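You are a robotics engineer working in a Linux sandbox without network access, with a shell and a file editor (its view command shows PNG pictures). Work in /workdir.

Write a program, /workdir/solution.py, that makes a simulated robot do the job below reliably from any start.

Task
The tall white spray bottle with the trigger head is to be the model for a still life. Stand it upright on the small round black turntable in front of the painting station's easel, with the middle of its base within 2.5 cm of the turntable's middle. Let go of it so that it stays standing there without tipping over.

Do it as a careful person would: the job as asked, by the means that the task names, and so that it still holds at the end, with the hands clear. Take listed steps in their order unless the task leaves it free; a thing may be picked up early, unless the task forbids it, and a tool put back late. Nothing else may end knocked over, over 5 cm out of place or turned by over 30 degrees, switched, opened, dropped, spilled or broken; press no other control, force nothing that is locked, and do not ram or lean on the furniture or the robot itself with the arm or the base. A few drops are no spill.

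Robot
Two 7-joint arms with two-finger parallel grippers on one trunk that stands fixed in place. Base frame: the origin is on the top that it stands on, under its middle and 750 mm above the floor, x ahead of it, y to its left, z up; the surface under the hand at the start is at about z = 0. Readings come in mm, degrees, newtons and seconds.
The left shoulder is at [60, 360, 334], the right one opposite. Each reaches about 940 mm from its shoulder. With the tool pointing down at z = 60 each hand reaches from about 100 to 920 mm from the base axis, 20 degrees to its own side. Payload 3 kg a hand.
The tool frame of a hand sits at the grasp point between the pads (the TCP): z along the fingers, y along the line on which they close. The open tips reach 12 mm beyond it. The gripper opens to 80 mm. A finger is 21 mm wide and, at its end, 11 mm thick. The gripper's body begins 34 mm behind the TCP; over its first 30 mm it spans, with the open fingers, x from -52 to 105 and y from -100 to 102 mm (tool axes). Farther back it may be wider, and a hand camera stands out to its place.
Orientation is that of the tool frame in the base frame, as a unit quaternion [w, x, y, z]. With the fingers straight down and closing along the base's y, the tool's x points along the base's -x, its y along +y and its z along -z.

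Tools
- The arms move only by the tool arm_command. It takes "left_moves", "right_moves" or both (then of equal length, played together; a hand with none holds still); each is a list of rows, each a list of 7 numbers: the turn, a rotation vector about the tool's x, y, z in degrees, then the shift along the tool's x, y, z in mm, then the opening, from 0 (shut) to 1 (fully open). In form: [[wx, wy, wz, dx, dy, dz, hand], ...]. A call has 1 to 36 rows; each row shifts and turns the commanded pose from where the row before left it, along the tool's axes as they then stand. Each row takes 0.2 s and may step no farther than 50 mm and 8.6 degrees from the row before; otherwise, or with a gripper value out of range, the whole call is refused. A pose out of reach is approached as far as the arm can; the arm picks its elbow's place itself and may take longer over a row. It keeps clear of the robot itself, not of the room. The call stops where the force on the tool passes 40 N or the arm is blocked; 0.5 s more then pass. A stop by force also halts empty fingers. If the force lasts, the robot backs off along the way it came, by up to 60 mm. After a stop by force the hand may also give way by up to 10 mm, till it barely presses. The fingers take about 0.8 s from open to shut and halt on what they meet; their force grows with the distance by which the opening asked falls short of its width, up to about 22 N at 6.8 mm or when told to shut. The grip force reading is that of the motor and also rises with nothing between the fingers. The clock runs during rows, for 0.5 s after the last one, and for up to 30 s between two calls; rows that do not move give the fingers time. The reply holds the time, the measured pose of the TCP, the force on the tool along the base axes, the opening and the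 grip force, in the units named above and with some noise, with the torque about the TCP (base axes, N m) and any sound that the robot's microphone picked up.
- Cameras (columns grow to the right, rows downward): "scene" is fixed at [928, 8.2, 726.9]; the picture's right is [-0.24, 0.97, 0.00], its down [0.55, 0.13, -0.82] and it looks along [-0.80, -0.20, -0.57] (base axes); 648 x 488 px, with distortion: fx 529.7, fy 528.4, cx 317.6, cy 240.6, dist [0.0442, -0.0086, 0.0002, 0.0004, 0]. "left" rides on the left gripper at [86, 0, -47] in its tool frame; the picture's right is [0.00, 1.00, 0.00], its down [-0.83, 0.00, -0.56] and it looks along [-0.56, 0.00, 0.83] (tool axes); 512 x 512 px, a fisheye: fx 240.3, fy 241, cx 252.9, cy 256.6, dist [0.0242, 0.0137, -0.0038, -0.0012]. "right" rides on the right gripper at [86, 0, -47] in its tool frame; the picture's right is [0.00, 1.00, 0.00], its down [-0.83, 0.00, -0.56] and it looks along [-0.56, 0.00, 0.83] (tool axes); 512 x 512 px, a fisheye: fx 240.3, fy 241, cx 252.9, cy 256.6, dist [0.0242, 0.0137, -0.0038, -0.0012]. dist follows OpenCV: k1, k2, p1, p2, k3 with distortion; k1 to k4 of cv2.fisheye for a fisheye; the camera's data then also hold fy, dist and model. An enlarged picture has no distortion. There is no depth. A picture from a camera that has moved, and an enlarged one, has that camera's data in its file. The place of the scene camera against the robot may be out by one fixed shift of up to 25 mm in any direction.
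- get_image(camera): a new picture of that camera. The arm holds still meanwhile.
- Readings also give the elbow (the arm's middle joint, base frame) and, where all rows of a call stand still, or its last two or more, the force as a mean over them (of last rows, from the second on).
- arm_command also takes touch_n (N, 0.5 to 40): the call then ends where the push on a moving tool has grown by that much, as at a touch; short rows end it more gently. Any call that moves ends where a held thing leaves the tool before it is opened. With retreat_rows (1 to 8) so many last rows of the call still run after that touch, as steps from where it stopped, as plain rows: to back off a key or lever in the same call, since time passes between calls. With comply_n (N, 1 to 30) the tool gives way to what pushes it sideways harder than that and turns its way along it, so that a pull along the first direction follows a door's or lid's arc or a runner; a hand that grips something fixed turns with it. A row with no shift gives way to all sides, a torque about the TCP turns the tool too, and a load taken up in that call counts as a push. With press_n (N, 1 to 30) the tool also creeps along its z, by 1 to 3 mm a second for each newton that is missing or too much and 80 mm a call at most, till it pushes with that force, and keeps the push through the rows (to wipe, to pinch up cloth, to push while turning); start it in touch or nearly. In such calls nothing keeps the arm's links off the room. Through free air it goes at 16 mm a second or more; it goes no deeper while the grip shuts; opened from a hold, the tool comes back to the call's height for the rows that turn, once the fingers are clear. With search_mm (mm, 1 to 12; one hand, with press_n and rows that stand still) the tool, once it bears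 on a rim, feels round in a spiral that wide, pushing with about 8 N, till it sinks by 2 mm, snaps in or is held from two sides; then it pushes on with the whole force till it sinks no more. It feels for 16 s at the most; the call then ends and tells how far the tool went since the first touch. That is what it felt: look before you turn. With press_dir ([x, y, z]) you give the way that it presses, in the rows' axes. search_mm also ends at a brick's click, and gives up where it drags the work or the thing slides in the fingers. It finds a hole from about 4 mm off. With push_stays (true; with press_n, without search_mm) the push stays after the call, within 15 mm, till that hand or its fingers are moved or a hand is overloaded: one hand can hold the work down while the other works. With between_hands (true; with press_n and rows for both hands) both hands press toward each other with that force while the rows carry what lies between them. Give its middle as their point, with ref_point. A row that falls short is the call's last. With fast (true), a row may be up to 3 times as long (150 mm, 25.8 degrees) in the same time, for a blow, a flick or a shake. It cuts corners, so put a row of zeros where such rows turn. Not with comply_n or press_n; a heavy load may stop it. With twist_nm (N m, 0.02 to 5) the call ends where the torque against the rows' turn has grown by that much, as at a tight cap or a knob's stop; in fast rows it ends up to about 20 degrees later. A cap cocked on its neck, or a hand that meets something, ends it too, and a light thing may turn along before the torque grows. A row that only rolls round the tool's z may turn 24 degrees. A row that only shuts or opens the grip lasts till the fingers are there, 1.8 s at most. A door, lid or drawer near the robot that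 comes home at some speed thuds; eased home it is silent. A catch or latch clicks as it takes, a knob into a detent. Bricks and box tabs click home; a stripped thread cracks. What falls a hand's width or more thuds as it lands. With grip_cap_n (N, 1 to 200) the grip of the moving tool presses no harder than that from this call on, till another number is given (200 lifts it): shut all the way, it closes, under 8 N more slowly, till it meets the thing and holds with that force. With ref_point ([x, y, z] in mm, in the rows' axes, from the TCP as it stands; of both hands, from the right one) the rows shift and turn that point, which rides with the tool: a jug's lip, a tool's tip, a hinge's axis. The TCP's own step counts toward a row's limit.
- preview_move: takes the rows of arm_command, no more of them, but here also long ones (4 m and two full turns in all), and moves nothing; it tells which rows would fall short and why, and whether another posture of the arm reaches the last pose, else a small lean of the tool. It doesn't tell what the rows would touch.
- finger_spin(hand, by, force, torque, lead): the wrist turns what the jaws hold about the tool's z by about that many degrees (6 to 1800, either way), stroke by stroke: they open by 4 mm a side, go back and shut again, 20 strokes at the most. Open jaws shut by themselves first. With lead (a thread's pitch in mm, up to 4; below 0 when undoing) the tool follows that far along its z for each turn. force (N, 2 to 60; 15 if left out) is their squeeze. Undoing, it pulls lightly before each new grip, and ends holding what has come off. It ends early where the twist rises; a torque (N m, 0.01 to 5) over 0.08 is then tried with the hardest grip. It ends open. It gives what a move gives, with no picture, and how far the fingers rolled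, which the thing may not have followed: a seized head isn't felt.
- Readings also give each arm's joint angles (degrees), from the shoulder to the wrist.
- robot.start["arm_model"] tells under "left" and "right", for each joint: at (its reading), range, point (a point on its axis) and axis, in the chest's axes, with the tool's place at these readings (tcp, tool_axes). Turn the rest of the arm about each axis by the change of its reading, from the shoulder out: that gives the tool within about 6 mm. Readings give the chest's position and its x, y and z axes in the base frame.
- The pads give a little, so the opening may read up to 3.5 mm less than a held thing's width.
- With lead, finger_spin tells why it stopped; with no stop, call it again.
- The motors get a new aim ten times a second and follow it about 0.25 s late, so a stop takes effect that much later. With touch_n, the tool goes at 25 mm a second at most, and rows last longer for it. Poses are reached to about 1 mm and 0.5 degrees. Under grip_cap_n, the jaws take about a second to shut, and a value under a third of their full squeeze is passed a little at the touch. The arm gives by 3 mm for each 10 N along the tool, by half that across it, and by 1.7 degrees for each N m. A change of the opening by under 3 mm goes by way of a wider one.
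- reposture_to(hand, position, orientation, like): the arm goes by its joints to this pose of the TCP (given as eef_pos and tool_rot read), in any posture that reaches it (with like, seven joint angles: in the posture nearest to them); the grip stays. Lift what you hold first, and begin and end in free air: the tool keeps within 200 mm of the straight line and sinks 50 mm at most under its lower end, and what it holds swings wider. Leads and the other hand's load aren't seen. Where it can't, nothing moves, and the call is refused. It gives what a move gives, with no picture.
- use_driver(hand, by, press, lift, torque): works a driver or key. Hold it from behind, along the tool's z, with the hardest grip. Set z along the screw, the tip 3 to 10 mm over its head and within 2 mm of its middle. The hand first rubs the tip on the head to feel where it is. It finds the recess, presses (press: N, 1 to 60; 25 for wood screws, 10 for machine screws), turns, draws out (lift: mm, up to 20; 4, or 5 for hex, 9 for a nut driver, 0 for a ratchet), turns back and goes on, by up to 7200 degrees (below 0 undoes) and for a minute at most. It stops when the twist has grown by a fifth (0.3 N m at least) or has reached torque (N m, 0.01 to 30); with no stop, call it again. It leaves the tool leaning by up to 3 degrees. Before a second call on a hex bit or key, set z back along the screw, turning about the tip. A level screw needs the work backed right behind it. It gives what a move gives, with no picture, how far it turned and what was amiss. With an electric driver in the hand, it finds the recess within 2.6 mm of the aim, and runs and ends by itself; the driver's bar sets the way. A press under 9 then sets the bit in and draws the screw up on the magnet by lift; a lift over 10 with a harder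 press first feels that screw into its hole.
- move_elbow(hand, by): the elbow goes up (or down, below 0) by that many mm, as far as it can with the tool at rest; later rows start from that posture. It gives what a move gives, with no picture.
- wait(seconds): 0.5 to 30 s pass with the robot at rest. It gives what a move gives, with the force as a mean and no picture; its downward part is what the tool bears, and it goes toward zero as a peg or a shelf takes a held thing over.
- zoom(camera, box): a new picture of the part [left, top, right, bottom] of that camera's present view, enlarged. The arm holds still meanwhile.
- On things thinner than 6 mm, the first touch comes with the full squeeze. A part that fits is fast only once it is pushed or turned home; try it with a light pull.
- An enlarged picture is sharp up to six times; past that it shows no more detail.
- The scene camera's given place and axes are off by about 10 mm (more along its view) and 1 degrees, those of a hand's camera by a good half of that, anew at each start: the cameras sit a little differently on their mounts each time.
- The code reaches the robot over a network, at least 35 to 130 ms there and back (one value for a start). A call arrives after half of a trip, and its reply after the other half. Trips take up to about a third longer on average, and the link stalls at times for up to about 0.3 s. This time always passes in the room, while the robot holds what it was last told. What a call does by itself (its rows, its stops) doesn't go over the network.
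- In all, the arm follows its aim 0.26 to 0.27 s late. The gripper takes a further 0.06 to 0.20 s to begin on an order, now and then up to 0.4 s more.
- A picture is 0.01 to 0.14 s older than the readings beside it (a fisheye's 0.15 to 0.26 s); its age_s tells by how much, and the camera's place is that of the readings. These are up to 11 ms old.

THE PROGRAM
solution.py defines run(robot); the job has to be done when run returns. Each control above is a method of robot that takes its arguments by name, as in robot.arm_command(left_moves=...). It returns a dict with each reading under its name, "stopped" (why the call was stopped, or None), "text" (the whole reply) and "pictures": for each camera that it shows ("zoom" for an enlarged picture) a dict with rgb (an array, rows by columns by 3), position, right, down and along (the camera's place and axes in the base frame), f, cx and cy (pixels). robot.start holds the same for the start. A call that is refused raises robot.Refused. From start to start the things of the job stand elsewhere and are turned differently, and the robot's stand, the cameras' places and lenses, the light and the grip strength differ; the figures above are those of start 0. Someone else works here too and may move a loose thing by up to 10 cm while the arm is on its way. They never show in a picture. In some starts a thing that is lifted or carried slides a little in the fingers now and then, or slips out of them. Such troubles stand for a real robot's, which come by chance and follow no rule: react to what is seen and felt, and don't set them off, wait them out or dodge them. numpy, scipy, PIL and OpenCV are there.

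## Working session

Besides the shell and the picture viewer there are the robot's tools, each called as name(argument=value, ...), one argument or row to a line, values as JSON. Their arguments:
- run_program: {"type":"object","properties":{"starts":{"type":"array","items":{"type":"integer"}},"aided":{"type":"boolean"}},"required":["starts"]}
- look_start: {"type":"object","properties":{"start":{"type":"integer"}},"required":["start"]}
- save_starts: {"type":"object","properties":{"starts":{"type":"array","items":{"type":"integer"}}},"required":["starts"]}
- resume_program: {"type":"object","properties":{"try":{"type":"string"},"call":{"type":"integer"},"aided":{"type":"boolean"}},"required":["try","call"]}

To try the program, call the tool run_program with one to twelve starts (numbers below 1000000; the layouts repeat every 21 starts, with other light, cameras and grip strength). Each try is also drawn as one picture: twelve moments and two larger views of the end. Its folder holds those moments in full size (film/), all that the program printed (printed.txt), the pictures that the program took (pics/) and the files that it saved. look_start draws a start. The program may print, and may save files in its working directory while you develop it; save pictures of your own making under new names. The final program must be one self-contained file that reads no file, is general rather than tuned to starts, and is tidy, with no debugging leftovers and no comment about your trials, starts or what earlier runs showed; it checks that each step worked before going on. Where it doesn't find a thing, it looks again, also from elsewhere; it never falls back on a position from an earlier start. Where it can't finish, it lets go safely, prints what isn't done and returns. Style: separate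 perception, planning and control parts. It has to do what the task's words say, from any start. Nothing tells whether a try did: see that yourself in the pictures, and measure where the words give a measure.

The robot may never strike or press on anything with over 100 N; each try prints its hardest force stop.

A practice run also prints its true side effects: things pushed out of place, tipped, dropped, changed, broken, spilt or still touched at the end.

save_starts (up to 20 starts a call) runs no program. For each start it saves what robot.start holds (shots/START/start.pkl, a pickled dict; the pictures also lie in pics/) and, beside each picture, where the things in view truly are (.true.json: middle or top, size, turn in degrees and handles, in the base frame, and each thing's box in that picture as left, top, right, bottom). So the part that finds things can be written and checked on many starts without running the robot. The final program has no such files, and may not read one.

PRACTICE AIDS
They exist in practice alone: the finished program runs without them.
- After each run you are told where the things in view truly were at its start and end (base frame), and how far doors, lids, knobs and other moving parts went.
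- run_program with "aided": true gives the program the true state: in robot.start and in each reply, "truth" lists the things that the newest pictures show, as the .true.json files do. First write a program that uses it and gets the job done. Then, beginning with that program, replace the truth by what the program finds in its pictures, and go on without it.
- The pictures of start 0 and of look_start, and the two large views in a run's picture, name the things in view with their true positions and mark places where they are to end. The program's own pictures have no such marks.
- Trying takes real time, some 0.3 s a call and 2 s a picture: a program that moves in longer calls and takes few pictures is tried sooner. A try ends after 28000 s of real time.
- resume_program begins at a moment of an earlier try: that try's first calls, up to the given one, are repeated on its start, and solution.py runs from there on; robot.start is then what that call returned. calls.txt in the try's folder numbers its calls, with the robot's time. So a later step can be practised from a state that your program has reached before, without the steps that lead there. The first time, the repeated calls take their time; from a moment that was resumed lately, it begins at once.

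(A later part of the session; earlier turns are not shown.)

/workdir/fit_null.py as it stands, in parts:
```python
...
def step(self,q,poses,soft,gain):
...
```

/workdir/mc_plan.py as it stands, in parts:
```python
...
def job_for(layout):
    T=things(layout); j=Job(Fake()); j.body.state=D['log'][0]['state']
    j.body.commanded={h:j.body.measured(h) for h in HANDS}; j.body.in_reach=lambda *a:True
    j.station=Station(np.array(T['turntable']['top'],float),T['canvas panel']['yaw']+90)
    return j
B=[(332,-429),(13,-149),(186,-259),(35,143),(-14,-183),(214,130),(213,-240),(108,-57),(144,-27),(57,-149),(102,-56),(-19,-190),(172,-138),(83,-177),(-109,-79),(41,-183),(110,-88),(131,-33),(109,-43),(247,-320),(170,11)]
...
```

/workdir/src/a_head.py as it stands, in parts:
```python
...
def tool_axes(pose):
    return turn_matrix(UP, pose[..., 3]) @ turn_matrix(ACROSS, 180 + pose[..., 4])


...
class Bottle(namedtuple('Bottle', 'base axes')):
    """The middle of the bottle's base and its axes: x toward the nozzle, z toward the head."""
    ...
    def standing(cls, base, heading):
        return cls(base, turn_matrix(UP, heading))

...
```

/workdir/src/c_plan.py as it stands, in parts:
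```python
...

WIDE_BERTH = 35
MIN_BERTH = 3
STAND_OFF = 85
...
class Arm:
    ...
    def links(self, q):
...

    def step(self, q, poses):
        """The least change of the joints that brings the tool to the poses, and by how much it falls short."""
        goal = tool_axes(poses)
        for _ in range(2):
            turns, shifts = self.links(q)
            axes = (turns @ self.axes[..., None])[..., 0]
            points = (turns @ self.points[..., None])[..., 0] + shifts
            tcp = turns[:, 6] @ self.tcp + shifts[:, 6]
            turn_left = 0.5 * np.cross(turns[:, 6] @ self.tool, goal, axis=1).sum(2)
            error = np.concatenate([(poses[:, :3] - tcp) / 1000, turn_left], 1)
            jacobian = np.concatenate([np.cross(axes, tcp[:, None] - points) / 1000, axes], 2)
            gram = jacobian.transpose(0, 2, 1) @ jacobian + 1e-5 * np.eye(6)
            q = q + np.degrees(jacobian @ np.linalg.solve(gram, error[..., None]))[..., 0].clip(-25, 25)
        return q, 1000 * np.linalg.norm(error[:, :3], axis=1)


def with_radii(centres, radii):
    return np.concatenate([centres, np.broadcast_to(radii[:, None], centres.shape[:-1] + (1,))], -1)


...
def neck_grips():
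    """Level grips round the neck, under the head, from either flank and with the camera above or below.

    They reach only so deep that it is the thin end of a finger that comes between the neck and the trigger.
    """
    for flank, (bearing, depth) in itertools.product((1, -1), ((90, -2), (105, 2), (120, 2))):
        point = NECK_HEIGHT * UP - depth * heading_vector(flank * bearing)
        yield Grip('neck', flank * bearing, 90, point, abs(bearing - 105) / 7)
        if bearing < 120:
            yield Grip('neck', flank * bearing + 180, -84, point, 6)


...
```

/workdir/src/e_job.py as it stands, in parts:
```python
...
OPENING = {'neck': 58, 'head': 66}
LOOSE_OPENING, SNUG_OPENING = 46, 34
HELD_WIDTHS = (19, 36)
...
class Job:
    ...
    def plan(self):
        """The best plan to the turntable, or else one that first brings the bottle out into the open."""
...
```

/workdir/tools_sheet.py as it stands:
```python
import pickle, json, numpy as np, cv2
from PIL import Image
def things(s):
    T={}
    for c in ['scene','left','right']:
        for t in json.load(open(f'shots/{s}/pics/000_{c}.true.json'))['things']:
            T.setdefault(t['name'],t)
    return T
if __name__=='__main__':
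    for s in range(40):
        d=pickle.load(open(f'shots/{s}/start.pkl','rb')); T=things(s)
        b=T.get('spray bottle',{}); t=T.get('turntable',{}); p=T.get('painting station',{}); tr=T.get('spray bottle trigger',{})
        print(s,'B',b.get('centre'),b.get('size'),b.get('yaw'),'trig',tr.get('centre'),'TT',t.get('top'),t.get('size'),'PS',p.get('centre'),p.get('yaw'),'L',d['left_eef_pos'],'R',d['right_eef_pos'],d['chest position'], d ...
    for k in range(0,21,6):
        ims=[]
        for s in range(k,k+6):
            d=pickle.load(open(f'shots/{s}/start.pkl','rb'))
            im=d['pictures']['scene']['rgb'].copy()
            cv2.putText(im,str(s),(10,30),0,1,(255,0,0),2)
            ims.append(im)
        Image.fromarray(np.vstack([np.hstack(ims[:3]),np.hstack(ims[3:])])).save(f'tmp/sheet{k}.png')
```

```bash
cd /workdir && cat src/a_head.py src/b_see.py
```

```text
"""Stands the spray bottle on the painting station's turntable.

Lengths are in mm and angles in degrees, in the base frame. A pose is [x, y, z, yaw, tilt]: at tilt 0 the fingers
point down, at tilt 90 they are level with the hand camera on top.
"""

import itertools
from collections import namedtuple

import cv2
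import numpy as np
from scipy.ndimage import map_coordinates
from scipy.optimize import least_squares
from scipy.spatial.transform import Rotation

# ---------------------------------------------------------------- geometry

HANDS = ('left', 'right')
SIDE = {'left': 1.0, 'right': -1.0}
OTHER = {'left': 'right', 'right': 'left'}
UP = np.array([0.0, 0.0, 1.0])
ACROSS = np.array([0.0, 1.0, 0.0])

DISC_RADIUS, DISC_TOP = 63.5, 66.0
NECK_HEIGHT, HEAD_HEIGHT, BOTTLE_HEIGHT = 195, 254, 270
WALL_SKEW, WALL_BEHIND = 15, 375


def heading_vector(degrees):
    a = np.radians(degrees)
    return np.stack([np.cos(a), np.sin(a), np.zeros_like(a)], -1)


def wrapped(degrees):
    return (degrees + 180) % 360 - 180


def turn_matrix(axis, degrees):
    """Rotation matrices about one unit axis, for any array of angles."""
    k = np.cross(np.eye(3), axis)
    a = np.radians(np.asarray(degrees, float))[..., None, None]
    return np.eye(3) + np.sin(a) * k + (1 - np.cos(a)) * (k @ k)


def level_distance(a, b):
    return np.linalg.norm(a[..., :2] - b[..., :2], axis=-1)


def tool_axes(pose):
    return turn_matrix(UP, pose[..., 3]) @ turn_matrix(ACROSS, 180 + pose[..., 4])


def shifted(pose, by):
    return np.r_[pose[:3] + by, pose[3:]]


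def mirrored(left_pose, hand):
    return np.array(left_pose, float) * [1, SIDE[hand], 1, SIDE[hand], 1]


class Station(namedtuple('Station', 'centre heading')):
    """The middle of the turntable's top, and the way from there to the easel."""

    def pose(self, own):
        """The pose in the base frame that is given in the station's own axes."""
        return np.r_[self.centre + turn_matrix(UP, self.heading) @ own[:3], self.heading + own[3], own[4]]

    def to_wall(self, points):
        """How far the points are in front of the window wall, against which the station stands askew."""
        return WALL_BEHIND - (points - self.centre) @ heading_vector(self.heading + WALL_SKEW)

    def ground_under(self, points):
        """The points on the turntable or the table under the given ones."""
        heights = self.centre[2] * (level_distance(points, self.centre) < DISC_RADIUS)
        return np.concatenate([points[..., :2], heights[..., None]], -1)


class Bottle(namedtuple('Bottle', 'base axes')):
    """The middle of the bottle's base and its axes: x toward the nozzle, z toward the head."""

    @classmethod
    def standing(cls, base, heading):
        return cls(base, turn_matrix(UP, heading))

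    @property
    def heading(self):
        return np.degrees(np.arctan2(-self.axes[0, 1], self.axes[1, 1]))

    def place(self, points):
        return points @ self.axes.T + self.base


# -------------------------------------------------------------- perception

PICTURE_RADIUS = 275
SEARCH_AREA = ((-260, -820), (760, 820))
FAINTEST_GREEN = 0.035
LEAST_GREEN_AREA = 70
POOR_MATCH, FAIR_MATCH, GOOD_MATCH = 0.55, 0.65, 0.78
# Marks in the station's axes.
SCREWS = [(76, 0, 6), (-76, 0, 6), (0, 76, 6), (0, -76, 6), (-88, 130, -13), (-88, -130, -13), (120, 130, -13)]
BLUE_MARKS = [(0, -198, -15), (112, -172, -10)]


def ring(radius, z, count=16):
    return radius * heading_vector(np.arange(count) * 360 / count) + z * UP


def prism(profile, half_width):
    return np.array([(x, y, z) for x, z in profile for y in (-half_width, half_width)], float)


# The bottle's top as convex parts (corners, whether green): neck, collar, stem, trigger, nozzle and head.
BOTTLE_PARTS = [
    (np.r_[ring(14, 183), ring(13.5, 206)], False),
    (np.r_[ring(16.3, 206), ring(16.3, 226)], True),
    (np.r_[ring(10.7, 226), ring(10.7, 238)], True),
    (prism([(33, 245), (40, 247), (46.5, 221), (39.5, 221)], 6.5), True),
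    (prism([(39.5, 221), (46.5, 221), (44.5, 202), (37.5, 203)], 6.5), True),
    (prism([(45, 252), (58.3, 252), (58.3, 267.5), (45, 267.5)], 8), True),
    (prism([(-38.5, 232), (-35, 228), (-16, 237.5), (-16, 267), (-28, 263), (-33, 255)], 12), False),
    (prism([(-16, 237.5), (12.5, 239), (43, 248), (44.5, 267), (41, 269), (-16, 267)], 11.5), False),
]
PART_CORNERS = np.concatenate([corners for corners, _ in BOTTLE_PARTS])
PART_ENDS = np.cumsum([len(corners) for corners, _ in BOTTLE_PARTS])[:-1]
PART_MIDDLES = np.array([corners.mean(0) for corners, _ in BOTTLE_PARTS])
COLLAR, TRIGGER, NOZZLE = PART_MIDDLES[[1, 3, 5]]


class View:
    """One fisheye picture with its geometry, its colour maps and how far each pixel sees before a ball blocks it."""

    def __init__(self, picture, hand, error, blockers):
        self.hand = hand
        self.focal = np.array([picture['f'], picture['fy']])
        self.middle = np.array([picture['cx'], picture['cy']])
        self.bend = np.r_[picture['dist'][::-1], 1]
        self.given = np.array(picture['position']), np.array([picture[axis] for axis in ('right', 'down', 'along')])
        self.correct(error)
        height, width = picture['rgb'].shape[:2]
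        pixels = np.stack(np.meshgrid(np.arange(1.5, width, 4), np.arange(1.5, height, 4)), -1)
        inside = np.linalg.norm(pixels - self.middle, axis=-1) < PICTURE_RADIUS
        self.sight = cv2.resize(sight(self.position, self.rays(pixels), blockers) * inside, (width, height),
                                interpolation=cv2.INTER_NEAREST)
        rgb = picture['rgb'].astype(np.float32)
        samples = rgb[::4, ::4][inside]
        unclipped = samples[(samples.max(1) < 250) & (samples.min(1) > 40)]
        rgb /= np.median(unclipped / unclipped[:, 1:2], axis=0) * np.percentile(samples[:, 1], 80)
        red, green, blue = rgb.transpose(2, 0, 1)
        self.light = green
        self.green = (green - np.maximum(red, blue) - 0.015).clip(min=0) * (4 - 4 * green).clip(0, 1)
        self.blue = (blue - red).clip(min=0)

    def correct(self, error):
        """Shifts and turns the camera, in its own axes, from where the robot says it is."""
        position, axes = self.given
        self.position = position + error[:3] @ axes
        self.axes = Rotation.from_rotvec(error[3:], degrees=True).as_matrix().T @ axes

    def project(self, points):
        local = (points - self.position) @ self.axes.T
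        aside = np.linalg.norm(local[..., :2], axis=-1, keepdims=True) + 1e-9
        angle = np.arctan2(aside, local[..., 2:]).clip(max=1.5)
        return local[..., :2] / aside * angle * np.polyval(self.bend, angle ** 2) * self.focal + self.middle

    def rays(self, pixels):
        flat = (pixels - self.middle) / self.focal
        bent = angle = np.linalg.norm(flat, axis=-1, keepdims=True) + 1e-9
        for _ in range(6):
            angle = bent / np.polyval(self.bend, angle ** 2)
        return np.concatenate([flat / bent * np.sin(angle), np.cos(angle)], -1) @ self.axes

    def at_height(self, pixels, z):
        rays = self.rays(pixels)
        return self.position + rays * (z - self.position[2]) / rays[..., 2:]

    def distance(self, points):
        return np.linalg.norm(points - self.position, axis=-1)

    def sample(self, image, points):
        """The image's values at the points; nan where they are hidden or out of the picture."""
        where = np.moveaxis(self.project(points), -1, 0)[::-1]
        seen = map_coordinates(self.sight, where, order=0) > self.distance(points)
        return np.where(seen, map_coordinates(image, where, order=1), np.nan)


def sight(origin, rays, balls):
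    """How far each ray gets before it meets one of the balls."""
    offsets = balls[:, :3] - origin
    along = rays @ offsets.T
    met = (along > 0) & ((offsets ** 2).sum(1) - along ** 2 < balls[:, 3] ** 2)
    return np.where(met, along, 1e4).min(-1).astype(np.float32)


def search_grid(cell, z):
    xs, ys = np.meshgrid(*(np.arange(low, high, cell, dtype=float) for low, high in zip(*SEARCH_AREA)))
    return np.stack([xs, ys, np.full_like(xs, z)], -1)


def spot_disc(view):
    """Roughly the middle of the best dark disc with a light rim round it, or None."""
    cell = 4
    plane = search_grid(cell, DISC_TOP)
    dark = np.nan_to_num((2.5 - 5 * view.sample(view.light, plane)).clip(0, 1), nan=0.5)
    radius = cell * np.hypot(*np.mgrid[-25:26, -25:26])
    core, rim = radius < DISC_RADIUS - 5, (radius > DISC_RADIUS + 6) & (radius < DISC_RADIUS + 30)
    match = cv2.filter2D(dark, -1, core / core.sum() - rim / rim.sum())
    return plane.reshape(-1, 3)[match.argmax()] if match.max() > 0.72 else None


def disc_outline(view, centre, margin):
    """Pixels where the dark disc meets its light rim, sought within the margin of where they should be."""
    radii = DISC_RADIUS + np.linspace(-margin, margin, 61)
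    spokes = centre + ring(1, 0, 120)[:, None] * radii[:, None]
    light = view.sample(view.light, spokes)
    inner, outer = light[:, :8].mean(1), light[:, -8:].mean(1)
    usable = ~np.isnan(light).any(1) & (inner < 0.35) & (outer > 2 * inner) & (outer > inner + 0.2)
    light, spokes, half = light[usable], spokes[usable], (inner + outer)[usable] / 2
    rows, first_light = np.arange(len(light)), (light > half[:, None]).argmax(1).clip(min=1)
    before, after = (rows, first_light - 1), (rows, first_light)
    share = ((half - light[before]) / (light[after] - light[before] + 1e-9)).clip(0, 1)
    return view.project(spokes[before] + share[:, None] * (spokes[after] - spokes[before]))


def outline_misfit(view, outline, centre):
    """By how many pixels each point lies outside the outline of the disc, which is 3 mm thick."""
    radius = np.minimum(*[level_distance(view.at_height(outline, centre[2] - depth), centre) for depth in (0, 3)])
    return (radius - DISC_RADIUS) * view.focal[0] / view.distance(centre)


Sighting = namedtuple('Sighting', 'view centre outline')


def sight_disc(view):
    """The disc's middle and the pixels of its outline in one view, or None if too little of it shows."""
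    centre = spot_disc(view)
    if centre is None:
        return None
    for margin in (16, 8, 7):
        outline = disc_outline(view, centre, margin)
        if len(outline) < 25:
            return None
        fit = least_squares(lambda x: np.r_[outline_misfit(view, outline, np.r_[x[:2], DISC_TOP]) - x[2], x[2]],
                            np.r_[centre[:2], 0], loss='cauchy', f_scale=0.3)
        centre = np.r_[fit.x[:2], DISC_TOP]
    fitting = np.abs(fit.fun[:-1]) < 0.7
    return Sighting(view, centre, outline[fitting]) if fitting.mean() > 0.6 else None


def disc_sightings(views):
    """The largest set of sightings that agree on where the disc is."""
    sightings = [sighting for sighting in map(sight_disc, views) if sighting]
    groups = [[other for other in sightings if level_distance(one.centre, other.centre) < 50] for one in sightings]
    return max(groups, key=len, default=[])


def station_heading(views, centre):
    """The way from the turntable to the easel, by the station's black screws and blue paint; None if unclear."""
    headings = np.arange(-180, 180)
    turns = turn_matrix(UP, headings).transpose(0, 2, 1)
    match = np.zeros(len(headings))
    for view in views:
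        dark = 1 - cv2.GaussianBlur(view.light, (0, 0), 1.5).clip(max=0.7) / 0.7
        for image, marks in ((dark, SCREWS), (cv2.GaussianBlur(view.blue, (0, 0), 3), BLUE_MARKS)):
            match += np.nan_to_num(view.sample(image, np.array(marks) @ turns + centre)).sum(1)
    best = headings[match.argmax()]
    rival = match[np.abs(wrapped(headings - best)) > 30].max()
    return float(best) if match.max() > rival + 0.2 * len(views) else None


def find_station(views):
    """The painting station, as well as the cameras' present correction allows, or None."""
    sightings = disc_sightings(views)
    if not sightings:
        return None
    centre = np.mean([sighting.centre for sighting in sightings], axis=0)
    heading = station_heading([sighting.view for sighting in sightings], centre)
    return None if heading is None else Station(centre, heading)


def camera_errors(views):
    """Each hand camera's error of place that makes the views agree on the disc; None if they are too few or don't."""
    sightings = disc_sightings(views)
    if any(sum(sighting.view.hand == hand for sighting in sightings) < 2 for hand in HANDS):
        return None
    # The unknowns: the disc's middle, then for each hand its camera's shift, its turn and how far light bleeds.
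    expected = np.r_[sightings[0].centre, np.tile([0, 0, 0, 0, 0, 0, -0.35], 2)]
    spread = np.r_[100, 100, 0.5, np.tile([4, 4, 8, 0.5, 0.5, 0.5, 0.15], 2)]

    def misfit(x):
        parts = [0.5 * (x - expected) / spread]
        for view, _, outline in sightings:
            of_hand = x[3:].reshape(2, 7)[HANDS.index(view.hand)]
            view.correct(of_hand[:6])
            parts.append(outline_misfit(view, outline, x[:3]) - of_hand[6])
        return np.concatenate(parts)

    fit = least_squares(misfit, expected, x_scale=spread)
    return dict(zip(HANDS, fit.x[3:].reshape(2, 7)[:, :6])) if np.median(np.abs(fit.fun)) < 0.5 else None


class Patch:
    """The part of a view round the top of a supposed bottle, for comparing its green with that of the model."""

    def __init__(self, view, bottle, margin):
        self.view = view
        corners = view.project(bottle.place(PART_CORNERS))
        distance = view.distance(bottle.place(COLLAR))
        pixels_a_mm = view.focal[0] / distance
        self.stride = max(int(pixels_a_mm / 0.6), 1)
        self.cells_a_mm = pixels_a_mm / self.stride
        self.corner = (corners.min(0) - margin * pixels_a_mm).astype(int).clip(0, min(view.sight.shape) - 8)
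        right, bottom = np.maximum((corners.max(0) + margin * pixels_a_mm).astype(int) + 1, self.corner + 8)
        window = np.s_[self.corner[1]:bottom:self.stride, self.corner[0]:right:self.stride]
        self.open = view.sight[window] > distance
        self.seen = view.green[window] * self.open
        self.weight = self.telling_power(bottle) if self.open.any() else 0.0

    def telling_power(self, bottle):
        """Grows with the green that should show, not counting thin slivers; 0 if that is too little to judge by."""
        solid = (cv2.GaussianBlur(self.model(bottle), (0, 0), max(2 * self.cells_a_mm, 1.2)) > 0.75).sum()
        return (solid * self.stride ** 2) ** 0.25 if solid > max(LEAST_GREEN_AREA * self.cells_a_mm ** 2, 8) else 0.0

    def model(self, bottle):
        """What share of each cell the bottle's green parts cover."""
        height, width = self.seen.shape
        fine = int(np.clip(round(2 / self.cells_a_mm), 1, 5))
        canvas = np.zeros((height * fine, width * fine), np.uint8)
        corners = ((self.view.project(bottle.place(PART_CORNERS)) - self.corner) / self.stride + 0.5) * fine - 0.5
        outlines = np.split(np.round(16 * corners).astype(np.int32), PART_ENDS)
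        for i in np.argsort(-self.view.distance(bottle.place(PART_MIDDLES))):
            cv2.fillConvexPoly(canvas, cv2.convexHull(outlines[i]), 255 * BOTTLE_PARTS[i][1], cv2.LINE_8, 4)
        return cv2.resize(canvas, (width, height), interpolation=cv2.INTER_AREA).astype(np.float32) / 255 * self.open

    def compare(self, bottle, blur):
        """The seen and the modelled green, both blurred by so many mm and scaled to unit length."""
        sigma = max(blur * self.cells_a_mm, 0.8)
        seen = cv2.GaussianBlur(self.seen, (0, 0), sigma).ravel()
        model = cv2.GaussianBlur(self.model(bottle), (0, 0), np.hypot(sigma, 0.8 / self.stride)).ravel()
        model_size = np.linalg.norm(model) + 1e-6
        return seen / max(np.linalg.norm(seen), FAINTEST_GREEN * model_size), model / model_size


def telling_patches(views, bottle, margin):
    return [patch for patch in (Patch(view, bottle, margin) for view in views) if patch.weight]


def matches(views, bottle, blur=2):
    """For each view that can tell: from 0 to 1, how well it agrees with the bottle standing there."""
    return np.array([np.dot(*patch.compare(bottle, blur)) for patch in telling_patches(views, bottle, 20)])


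def evidence(views, bottle):
    return np.sum(matches(views, bottle) - POOR_MATCH)


def fit_bottle(views, bottle):
    """The standing bottle near the given one that agrees best with the views."""
    def placed(x):
        return Bottle.standing(np.r_[x[:2], bottle.base[2]], x[2])

    def misfit(x, patches, blur):
        return np.concatenate([patch.weight * np.subtract(*patch.compare(placed(x), blur)) for patch in patches])

    def slopes(x, patches, blur):
        return np.stack([misfit(x + step, patches, blur) - misfit(x - step, patches, blur)
                         for step in np.eye(3) * blur / 2], 1) / blur

    x = np.r_[bottle.base[:2], bottle.heading]
    for blur in (8, 4, 1.5):
        patches = telling_patches(views, placed(x), 12 + 2 * blur)
        if patches:
            x = least_squares(misfit, x, slopes, (x - 4 * blur, x + 4 * blur), max_nfev=8, args=(patches, blur)).x
    return placed(x)


def green_votes(views, points):
    """For a grid of points: how many more views see green there than round about."""
    votes = sum(np.nan_to_num(view.sample(view.green, points) / (2 * FAINTEST_GREEN)).clip(max=1) for view in views)
    return cv2.GaussianBlur(votes, (0, 0), 1) - cv2.GaussianBlur(votes, (0, 0), 4)


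def likeliest_bottle(views, station, near=np.zeros(3), within=np.inf):
    """The standing bottle that fits best, of those whose collar, trigger and nozzle get the most votes."""
    cell, headings = 6, range(0, 360, 30)
    bases = station.ground_under(search_grid(cell, 0))
    part_votes = [(part, green_votes(views, bases + part[2] * UP)) for part in (COLLAR, TRIGGER, NOZZLE)]
    votes = np.max([sum(np.roll(of_part, -np.rint(turn_matrix(UP, heading)[:2] @ part / cell).astype(int), (1, 0))
                        for part, of_part in part_votes) for heading in headings], axis=0)
    votes *= (level_distance(bases, near) < within) & (station.to_wall(bases) > 0)
    peaks = votes >= cv2.dilate(votes, np.ones((3, 3)))
    guesses = [Bottle.standing(base, heading)
               for base in bases[peaks][np.argsort(-votes[peaks])[:30]] for heading in headings]
    guesses.sort(key=lambda guess: -np.sum(matches(views, guess, 8) ** 2))
    return max((fit_bottle(views, guess) for guess in guesses[:6]), key=lambda bottle: evidence(views, bottle))


def find_bottle(views, station):
    """The standing bottle on which at least two views, and most of those that can tell, agree; or None."""
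    bottle = likeliest_bottle(views, station)
    agreeing = matches(views, bottle) > GOOD_MATCH
    return bottle if agreeing.sum() >= 2 and agreeing.mean() > 0.6 else None


class Eyes:
    """Takes pictures with the hand cameras and keeps the latest of those that still hold."""

    def __init__(self, body):
        self.body = body
        self.errors = {hand: np.zeros(6) for hand in HANDS}
        self.views = []

    def look(self, hands=HANDS):
        fresh = [View(self.body.picture(hand), hand, self.errors[hand], self.body.blockers(hand)) for hand in hands]
        self.views = (self.views + fresh)[-8:]
        return fresh

    def forget(self):
        self.views = []

    def calibrate(self):
        """Corrects the cameras' places by the kept views of the turntable, and tells whether that worked."""
        errors = camera_errors(self.views)
        self.errors = errors or self.errors
        for view in self.views:
            view.correct(self.errors[view.hand])
        return errors is not None
```

```bash
cd /workdir && cat build.sh dbg14.py mc_plan.py lib.py tr.sh src/z_debug.py; ls runs | tail -30
```

```text
#!/bin/sh
cd /workdir
cat src/a_head.py src/b_see.py src/c_plan.py src/d_body.py src/e_job.py > solution.py
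[ "$1" = debug ] && cat src/z_debug.py >> solution.py
python -m py_compile solution.py && wc -l solution.py
exec(open('lib.py').read())
def job_from(run, b=None, st=None):
    D=pickle.load(open(run+'/log.pkl','rb'))
    class Fake:
        Refused=KeyError
        start=dict(D['start'])
    j=Job(Fake()); s=dict(D['log'][0]['state'])
    txt=open(run+'/moves.txt').read().split('survey_station')[0].strip().split('\n')
    for h in HANDS:
        l=[x for x in txt if re.match(r'\s+[\d.]+ '+h[0]+' ',x)][-1]
        s[h+'_joint angles']=[float(v) for v in re.findall(r'\[([^\]]*)\]',l)[-1].split()]
    j.body.state=s; j.body.commanded={h:j.body.measured(h) for h in HANDS}; j.body.in_reach=lambda *a:True
    j.station=st; j.bottle=b
    return j
def why(pl,q,pose,bottle=None,load=None):
    balls=pl.arm.balls(q[None])[0]; links=pl.arm.ball_link; mv=balls[links>=2]; c=mv[:,:3]
    pole=np.linalg.norm(np.cross(c,POLE_AXIS),axis=-1)-POLE_RADIUS-mv[:,3]
    lim=4*np.minimum(q-pl.arm.limits[:,0],pl.arm.limits[:,1]-q)
    return f'pole {pole.min():.0f}@{links[links>=2][pole.argmin()]}/{pole.argmin()} self {ball_gap(balls[links==6],balls[links<=2]).min():.0f} lim {lim.min():.0f}@{lim.argmin()} q {q.round()}'
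if __name__=='__main__':
    b=Bottle.standing(np.array([-106.5,-83.8,0]),91); j=job_from('runs/032_start119',b,Station(np.array([386.8,119,66]),-15.))
    print([j.body.state[h+'_joint angles'] for h in HANDS], j.body.arms['right'].limits)
    print('bottle room', room_gap(bottle_balls(b),j.station).min())
    for hand in HANDS:
        pl=j.body.planner(hand,j.station); grips=list(head_grips())
        offs=[way_out(grip_pose(b,g),g)[-1] for g in grips]
        for g,routes in zip(grips,pl.travel(offs,b,400)):
            if not routes: continue
            r=routes[:12]; ins=pl.extend(r,[way_in(b,g,x.poses[-1])[1:] for x in r]); ok=ranked(ins)
            print(hand,g.turn,g.tilt,'travel',len(routes),f'cost {routes[0].cost:.0f}','inserted',len(ok),why(pl,ins[0].joints,ins[0].poses[-1]))
            if ok:
                print('    carry',[(round(c.cost),round(c.berth)) for c in pl.carry(ok[0],held_as(b,ok[0].poses[-1]),g,OPEN_SPOTS,266)[:3]], 'berth',round(ok[0].berth))
exec(open('lib.py').read())
from tools_sheet import things
D=pickle.load(open('runs/014_start47/log.pkl','rb'))
class Fake:
    Refused=KeyError
    start=dict(D['start'])
def job_for(layout):
    T=things(layout); j=Job(Fake()); j.body.state=D['log'][0]['state']
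    j.body.commanded={h:j.body.measured(h) for h in HANDS}; j.body.in_reach=lambda *a:True
    j.station=Station(np.array(T['turntable']['top'],float),T['canvas panel']['yaw']+90)
    return j
B=[(332,-429),(13,-149),(186,-259),(35,143),(-14,-183),(214,130),(213,-240),(108,-57),(144,-27),(57,-149),(102,-56),(-19,-190),(172,-138),(83,-177),(-109,-79),(41,-183),(110,-88),(131,-33),(109,-43),(247,-320),(170,11)]
if __name__=='__main__':
    rng=np.random.default_rng(int(sys.argv[1]))
    for k in range(int(sys.argv[2])):
        layout=k%21; j=job_for(layout)
        while True:
            b=Bottle.standing(np.r_[B[layout],0]+heading_vector(rng.uniform(0,360))*rng.uniform(30,100),(90 if layout else 135)+rng.normal(0,20))
            if room_gap(bottle_balls(b),j.station).min()>5 and b.base[0]>-125 and ball_gap(bottle_balls(b),np.r_[j.body.balls('left'),j.body.balls('right')]).min()>5: break
        j.bottle=b; t=time.time()
        try: p=j.plan(); r=f'{p.hand} {p.grip.part} {p.grip.turn} {p.grip.tilt} cost {p.cost:.0f} rise {max(q[2] for q in p.carry)-p.grip.point[2]:.0f}'
        except Unfinished: r='FAIL'
        print(layout,b.base[:2].round(),round(b.heading),r,round(time.time()-t),flush=True)
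import sys,time,pickle,glob,re
exec(''.join(open(f'/workdir/src/{n}.py').read() for n in ('a_head','b_see','c_plan','d_body','e_job')))
np.set_printoptions(precision=1,suppress=True,linewidth=200)
def load(run):
    D=pickle.load(open(run+'/log.pkl','rb')); L=D['log']
    for l in L: l['view']=View(l['picture'],l['camera'],np.zeros(6),l['blockers'])
    n=int(re.search(r'survey_station.*pics (\d+)',open(run+'/moves.txt').read()).group(1))
    err=camera_errors([l['view'] for l in L[:n]][-8:])
    for l in L: l['view']=View(l['picture'],l['camera'],err[l['camera']],l['blockers'])
    return D,L,find_station([l['view'] for l in L[:n]])
def patch_picture(l,b,size=300):
    v=l['view']; p=Patch(v,b,20); h,w=p.seen.shape; x,y=p.corner
    rgb=l['picture']['rgb'][y:y+h*p.stride,x:x+w*p.stride]
    g=lambda a:np.dstack([(255*a).clip(0,255).astype(np.uint8)]*3)
    m=g(p.model(b)); m[~p.open]=(120,0,0)
    out=np.vstack([cv2.resize(i,(size,size),interpolation=cv2.INTER_NEAREST) for i in (rgb,g(p.seen*6),m)])
    cv2.putText(out,f"{l['camera']} {np.dot(*p.compare(b,3)):.2f} w{p.weight:.1f}",(5,size+20),0,0.6,(255,255,0),2)
    return out
#!/bin/sh
for r in "$@"; do echo "== $r"; grep -v '^    ' $r/moves.txt | grep -v '^bottle_stays -> True\|^set_down\|^bring -> True\|^survey\|^deliver' | sed 's/array//g; s/ pics.*//; s/  */ /g; s/-> None//' | cut -c1-110; grep 'stopped\|left the' $r/moves.txt | grep -v 'as much as was asked' | cut -c1-250; done


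import pickle, time
np.set_printoptions(suppress=True, linewidth=220, precision=1)
LOG = []
def note(*a):
    open('moves.txt', 'a').write(' '.join(str(x) for x in a) + '\n')
def show(x):
    if isinstance(x, Bottle): return f'B{x.base} {x.heading:.0f}'
    if isinstance(x, Plan): return f'{x.hand} {x.grip.part} turn {x.grip.turn} tilt {x.grip.tilt} cost {x.cost:.0f}'
    return x
_play = Body.play
def play(self, hand, poses, **o):
    r = _play(self, hand, poses, **o); s = self.state
    note('   ', s['clock'], hand[0], poses[-1].round(0), 'err', self.measured(hand)[0] - poses[-1][:3], s[hand + '_force'], s[hand + '_grip_width'], np.round(s[hand + '_joint angles']), s['stopped'] or '')
    return r
Body.play = play
_picture = Body.picture
def picture(self, hand):
    p = _picture(self, hand)
    LOG.append(dict(camera=hand, picture=p, blockers=self.blockers(hand), state={k: v for k, v in self.state.items() if k not in ('pictures', 'truth', 'text')}))
    return p
Body.picture = picture
def traced(name):
    f = getattr(Job, name)
    def g(self, *a):
        t = time.process_time(); r = f(self, *a)
        extra = ''
        if name in ('bottle_stays',): extra = (100 * matches(self.eyes.views[-2:], self.bottle, 5)).round()
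        if name in ('locate_bottle',): extra = (100 * matches(self.eyes.views, self.bottle)).round()
        if name == 'survey_station': extra = self.station, self.eyes.errors
        if name == 'go': extra = a
        if name != 'go' or not r: note(name, '->', show(r), show(self.bottle), extra, f'pics {len(LOG)} cpu {time.process_time() - t:.0f}')
        return r
    setattr(Job, name, g)
for _n in 'go survey_station locate_bottle plan bottle_stays take bring set_down deliver withdraw'.split(): traced(_n)
_run = run
def run(robot):
    try: _run(robot)
    finally: pickle.dump(dict(log=LOG, start={k: v for k, v in robot.start.items() if k != 'pictures'}), open('log.pkl', 'wb'))
026_start17
026_start18
026_start19
026_start20
026_start5
027_start84
027_start85
027_start86
027_start87
027_start88
027_start89
027_start90
027_start91
027_start92
027_start93
027_start94
027_start95
028_start85
029_start85
030_start46
031_start61
032_start106
032_start107
032_start109
032_start114
032_start116
032_start118
032_start119
032_start120
033_start119
```

```bash
cd /workdir && cp -r src old/src_032 && python - <<'EOF'
p='src/c_plan.py'; s=open(p).read()
old=s[s.index("    def step(self, q, poses):"):s.index("def with_radii")]
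new='''    def step(self, q, poses):
        """The joints, eased away from their limits, that bring the tool to the poses, and by how much it falls short."""
        goal = tool_axes(poses)
        easing = 2 * (q.clip(self.limits[:, 0] + LIMIT_MARGIN, self.limits[:, 1] - LIMIT_MARGIN) - q)
        for push in (np.radians(easing)[..., None], 0 * easing[..., None]):
            turns, shifts = self.links(q)
            axes = (turns @ self.axes[..., None])[..., 0]
            points = (turns @ self.points[..., None])[..., 0] + shifts
            tcp = turns[:, 6] @ self.tcp + shifts[:, 6]
            turn_left = 0.5 * np.cross(turns[:, 6] @ self.tool, goal, axis=1).sum(2)
            error = np.concatenate([(poses[:, :3] - tcp) / 1000, turn_left], 1)[..., None]
            jacobian = np.concatenate([np.cross(axes, tcp[:, None] - points) / 1000, axes], 2).transpose(0, 2, 1)
            inverse = np.linalg.solve(jacobian @ jacobian.transpose(0, 2, 1) + 1e-5 * np.eye(6), jacobian)
            change = push + inverse.transpose(0, 2, 1) @ (error - jacobian @ push)
            q = q + np.degrees(change[..., 0]).clip(-25, 25)
        return q, 1000 * np.linalg.norm(error[:, :3, 0], axis=1)


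'''
s=s.replace(old,new)
s=s.replace("WIDE_BERTH = 35\n","LIMIT_MARGIN = 14\nWIDE_BERTH = 35\n")
s=s.replace("((90, -2), (105, 2), (120, 2))","((97, -2), (105, 2), (120, 2))")
open(p,'w').write(s)
p='src/e_job.py'; s=open(p).read()
s=s.replace("LOOSE_OPENING, SNUG_OPENING = 46, 34","LOOSE_OPENING, SNUG_OPENING = 47, 40")
open(p,'w').write(s)
EOF
time python dbg14.py; cat fit_null.py; cat src/probe_gap2.py
```

```text
[[11.0, -63.0, -5.0, 137.0, 4.0, 100.0, -56.0], [-7.0, -62.0, 2.0, 136.0, 12.0, 102.0, -68.0]] [[-164.  164.]
 [ -99.   99.]
 [-164.  164.]
 [   6.  174.]
 [-164.  164.]
 [ -33.  179.]
 [-209.  119.]]
bottle room -0.1963446837533951
right 0 -15 travel 111 cost 11 inserted 12 pole 20@6/16 self 105 lim 28@3 q [ 65. -85.  66. 167.  69.  76. -15.]
    carry [(50, 10), (50, 10), (50, 5)] berth 20
exec(open('lib.py').read())
import os
if not os.path.exists('tmp/segs.pkl'):
    segs=[]
    for run in sorted(glob.glob('runs/0*/log.pkl')):
        run=os.path.dirname(run)
        if int(run[5:8])<14: continue
        st=pickle.load(open(run+'/log.pkl','rb'))['start']; last={}
        for l in open(run+'/moves.txt'):
            m=re.match(r'\s+([\d.]+) ([lr]) ',l)
            if not m: continue
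            n=[np.array([float(v) for v in g.replace(',',' ').split()]) for g in re.findall(r'\[([^\]]*)\]',l)[:4]]
            h='left' if m.group(2)=='l' else 'right'; p=n[0].copy()
            if 'stopped' in l: last.pop(h,None); continue
            if h in last: segs.append((Arm(st,h),last[h][0],last[h][1],p,n[3],run))
            last[h]=(p,n[3])
        if '119' in run: a119=Arm(st,'right')
    P=[[270,-330,540,65,-10],[247,-264,539,68,-13],[223,-197,540,72,-17],[200,-130,540,75,-20],[125,-129,522,79,-19],[50,-128,505,82,-18],[-25,-126,488,86,-16],[-100,-125,470,90,-15],[-104,-103,404,90,-15],[-109,-81,339,90,-15],[-109,-81,254,90,-15]]
    Q=[[-7,-62,2,136,12,102,-68],[-4,-67,8,138,20,103,-64],[-1,-70,13,139,28,102,-59],[1,-71,19,138,37,100,-55],[6,-81,20,141,39,107,-52],[12,-91,21,143,42,113,-47],[34,-91,26,144,41,108,-31],[52,-86,33,144,42,101,-15],[60,-84,41,153,45,89,-11],[61,-83,51,159,54,81,-12],[65,-82,65,166,67,73,-12]]
    for i in range(10): segs.append((a119,np.array(P[i],float),np.array(Q[i],float),np.array(P[i+1],float),np.array(Q[i+1],float),'probe'))
    pickle.dump(segs,open('tmp/segs.pkl','wb'))
segs=pickle.load(open('tmp/segs.pkl','rb'))
def step(self,q,poses,soft,gain):
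    goal = tool_axes(poses)
    for _ in range(2):
        turns, shifts = self.links(q)
        axes = (turns @ self.axes[..., None])[..., 0]
        points = (turns @ self.points[..., None])[..., 0] + shifts
        tcp = turns[:, 6] @ self.tcp + shifts[:, 6]
        turn_left = 0.5 * np.cross(turns[:, 6] @ self.tool, goal, axis=1).sum(2)
        error = np.concatenate([(poses[:, :3] - tcp) / 1000, turn_left], 1)
        J = np.concatenate([np.cross(axes, tcp[:, None] - points) / 1000, axes], 2)
        Jt=J.transpose(0,2,1); gram = Jt @ J + 1e-5 * np.eye(6)
        push=np.radians(gain*(q.clip(self.limits[:,0]+soft,self.limits[:,1]-soft)-q))[...,None]*(_==0)
        q = q + np.degrees(push+J @ np.linalg.solve(gram, error[..., None]-Jt@push))[..., 0].clip(-25, 25)
    return q
def sim(s,soft,gain):
    arm,a,q,b,qb,run=s; a=a.copy(); a[3]=b[3]+wrapped(a[3]-b[3]); d=b-a
    n=max(int(np.ceil(max(np.linalg.norm(d[:3]),3*np.abs(d[3:]).max())/25)),1); q=q[None]
    for i in range(n): q=step(arm,q,(a+d*(i+1)/n)[None],soft,gain)
    return q[0]
if __name__=='__main__':
    def margin(s): return min(np.minimum(q-s[0].limits[:,0],s[0].limits[:,1]-q)[[0,1,2,4,5,6]].min() for q in (s[2],s[4]))
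    near=[s for s in segs if margin(s)<32]; print(len(segs),len(near))
    e0=np.array([np.abs(sim(s,0,0)-s[4]).max() for s in near])
    for s,e in sorted(zip(near,e0),key=lambda t:-t[1])[:14]: print(s[5][5:],round(e),s[2].round(),s[4].round(),(s[4]-sim(s,0,0)).round())
    for soft in (14,17,20,24):
        for gain in (0.5,1,2,3):
            e=np.array([np.abs(sim(s,soft,gain)-s[4]).max() for s in near]); print(soft,gain,np.sqrt((e**2).mean()).round(2),e.max().round(),end=' | ')
        print()
    print(np.sqrt((e0**2).mean()),e0.max())

def run(robot):
    s = robot.start
    hand = [h for h in HANDS if s[h + '_grip_width'] < 36][0]
    other = OTHER[hand]
    w, x, y, z = s[hand + '_tool_rot']; R = Rotation.from_quat([x, y, z, w]).as_matrix()
    out = open('probe.txt', 'a')
    at = np.array(s[hand + '_eef_pos']) - [0, 0, 65]
    back = -R[:, 2] * [1, 1, 0]
    def go(z, opening, shift=np.zeros(3)):
        robot.arm_command(**{hand + '_moves': [[0] * 6 + [opening / 80]]})
        d = np.array([0, 0, z - at[2]]) + shift; at[2] = z
        robot.arm_command(**{hand + '_moves': [[0, 0, 0, *(d @ R / 2).tolist(), opening / 80]] * 2})
        r = robot.wait(seconds=1)
        return f"{r[hand + '_eef_pos'][2] - 65:.0f}:{r[hand + '_force'][2]:.1f}", r[hand + '_force'][2]
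    def truth():
        T = {t['name']: t for t in robot.get_image(camera=other)['truth']}
        b = T.get('spray bottle', {}); return f"{b.get('centre')} {b.get('yaw')} {b.get('tilt')}"
    def tell(*a): out.write(' '.join(map(str, a)) + '\n'); out.flush()
    tell('start', at, s[hand + '_grip_width'], truth())
    for depth in (2,):
        go(185, 35, depth * back)
        for opening in (38, 41, 43, 45, 48):
            go(185, opening); line = []
            for z in (187, 189, 191, 194):
                text, f = go(z, opening); line.append(text)
                if f < -2: break
            go(185, opening)
            tell('up', depth, opening, *line, truth())
real	0m23.782s
user	0m22.641s
sys	0m1.288s
```

```bash
cd /workdir && cat > mc_plan0.py <<'EOF'
exec(open('mc_plan.py').read().split("if __name__")[0])
for layout in map(int,sys.argv[2:]):
    j=job_for(layout); j.body.random=np.random.default_rng(int(sys.argv[1]))
    T=things(layout); 
    j.bottle=Bottle.standing(np.r_[B[layout],0.]+np.r_[j.body.random.normal(0,3,2),0],(90 if layout else 135)+j.body.random.normal(0,3)); t=time.time()
    try: p=j.plan(); r=f'{p.hand} {p.grip.part} {p.grip.turn} {p.grip.tilt} cost {p.cost:.0f} rise {max(q[2] for q in p.carry)-p.grip.point[2]:.0f}'
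    except Unfinished: r='FAIL'
    print(layout,j.bottle.base[:2].round(),round(j.bottle.heading),r,round(time.time()-t),flush=True)
EOF
export OMP_NUM_THREADS=1 OPENBLAS_NUM_THREADS=1; (timeout 550 python mc_plan0.py 1 $(seq 0 20) > tmp/mc0.txt 2>&1 &) ; timeout 550 python mc_plan.py 5 21 > tmp/mc5.txt 2>&1; sleep 5; cat tmp/mc0.txt; echo; cat tmp/mc5.txt
```

```text
0 [ 333. -427.] 136 right neck -105 90 cost 23 rise 114 10
1 [  14. -147.] 91 right head 0 24 cost 15 rise 35 14
2 [ 187. -257.] 91 right neck -105 90 cost 21 rise 141 6
3 [ 36. 145.] 91 left neck -120 90 cost 22 rise 119 8
4 [ -13. -181.] 91 right head 180 -24 cost 21 rise 35 12
5 [215. 132.] 91 right neck -120 90 cost 24 rise 108 6
6 [ 214. -238.] 91 right neck -105 90 cost 19 rise 134 7
7 [109. -55.] 91 right neck -105 90 cost 26 rise 118 11
8 [145. -25.] 91 right neck -105 90 cost 17 rise 116 6
9 [  58. -147.] 91 right neck -97 90 cost 21 rise 132 7
10 [103. -54.] 91 right neck -105 90 cost 29 rise 118 11
11 [ -18. -188.] 91 right head 180 -24 cost 22 rise 35 12
12 [ 173. -136.] 91 right neck -105 90 cost 18 rise 109 8
13 [  84. -175.] 91 right neck -97 90 cost 27 rise 109 7
14 [-108.  -77.] 91 right head 0 -15 cost 63 rise 58 12
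15 [  42. -181.] 91 right head 180 -24 cost 20 rise 35 12
16 [111. -86.] 91 right neck -105 90 cost 20 rise 113 9
17 [132. -31.] 91 right neck -105 90 cost 17 rise 116 6
18 [110. -41.] 91 right neck -105 90 cost 25 rise 118 11
19 [ 248. -318.] 91 right neck -105 90 cost 21 rise 141 7
20 [171.  13.] 91 right neck -120 90 cost 20 rise 112 6

0 [ 361. -510.] 130 right neck -105 90 cost 24 rise 119 10
1 [   5. -116.] 92 right neck -97 90 cost 26 rise 130 10
2 [ 262. -259.] 65 right neck -105 90 cost 20 rise 106 7
3 [-55. 182.] 94 left head 0 -15 cost 29 rise 73 15
4 [ -55. -166.] 82 right head 0 14 cost 19 rise 73 13
5 [232.  81.] 94 right neck -120 90 cost 22 rise 106 6
6 [ 193. -298.] 104 right neck -105 90 cost 22 rise 111 8
7 [113.  -5.] 68 right neck -105 90 cost 30 rise 122 12
8 [239. -18.] 109 right head 0 0 cost 14 rise 115 52
9 [  88. -195.] 68 left head 180 -24 cost 20 rise 35 13
10 [107.  26.] 103 right neck -105 90 cost 29 rise 118 11
11 [   1. -136.] 95 right neck -97 90 cost 30 rise 119 7
12 [114. -83.] 108 right neck -105 90 cost 22 rise 111 8
13 [ 176. -213.] 64 right neck -97 90 cost 22 rise 139 6
14 [ -94. -117.] 71 right head 0 0 cost 22 rise 112 12
15 [ -55. -171.] 66 right head 0 14 cost 16 rise 37 12
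16 [  45. -158.] 80 right head 0 24 cost 16 rise 40 12
17 [149. -70.] 81 right neck -105 90 cost 17 rise 117 7
18 [190.  -3.] 80 right neck -105 90 cost 18 rise 106 6
19 [ 290. -269.] 92 right neck -105 90 cost 20 rise 124 6
20 [203. -26.] 71 right neck -105 90 cost 17 rise 119 5
```

```bash
cd /workdir && export OMP_NUM_THREADS=1 OPENBLAS_NUM_THREADS=1; (for s in 2 3 4 5 6 7; do python mc_plan0.py $s 14; done > tmp/a.txt 2>&1 &) ; for s in 8 9 10 11 12 13; do python mc_plan0.py $s 14; done; sleep 8; cat tmp/a.txt; ./build.sh debug
```

```text
14 [-114.  -83.] 86 right head 0 -15 cost 47 rise 35 14
14 [-111.  -78.] 85 right head 0 -15 cost 69 rise 42 13
14 [-112.  -81.] 88 right head 0 -15 cost 58 rise 90 60
14 [-109.  -75.] 94 right head 0 -15 cost 68 rise 82 57
14 [-109.  -76.] 92 right head 0 -15 cost 55 rise 91 59
14 [-104.  -88.] 93 right head 0 -15 cost 53 rise 51 13
14 [-108.  -81.] 89 right head 0 -15 cost 50 rise 99 59
14 [-103.  -87.] 91 right head 0 -15 cost 55 rise 44 14
14 [-111.  -80.] 95 right head 0 -15 cost 60 rise 77 12
14 [-111.  -83.] 89 right head 0 -15 cost 63 rise 71 14
14 [-106.  -74.] 82 right head 0 -15 cost 52 rise 62 58
14 [-109.  -78.] 89 right head 0 -15 cost 55 rise 87 13
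1128 solution.py
```

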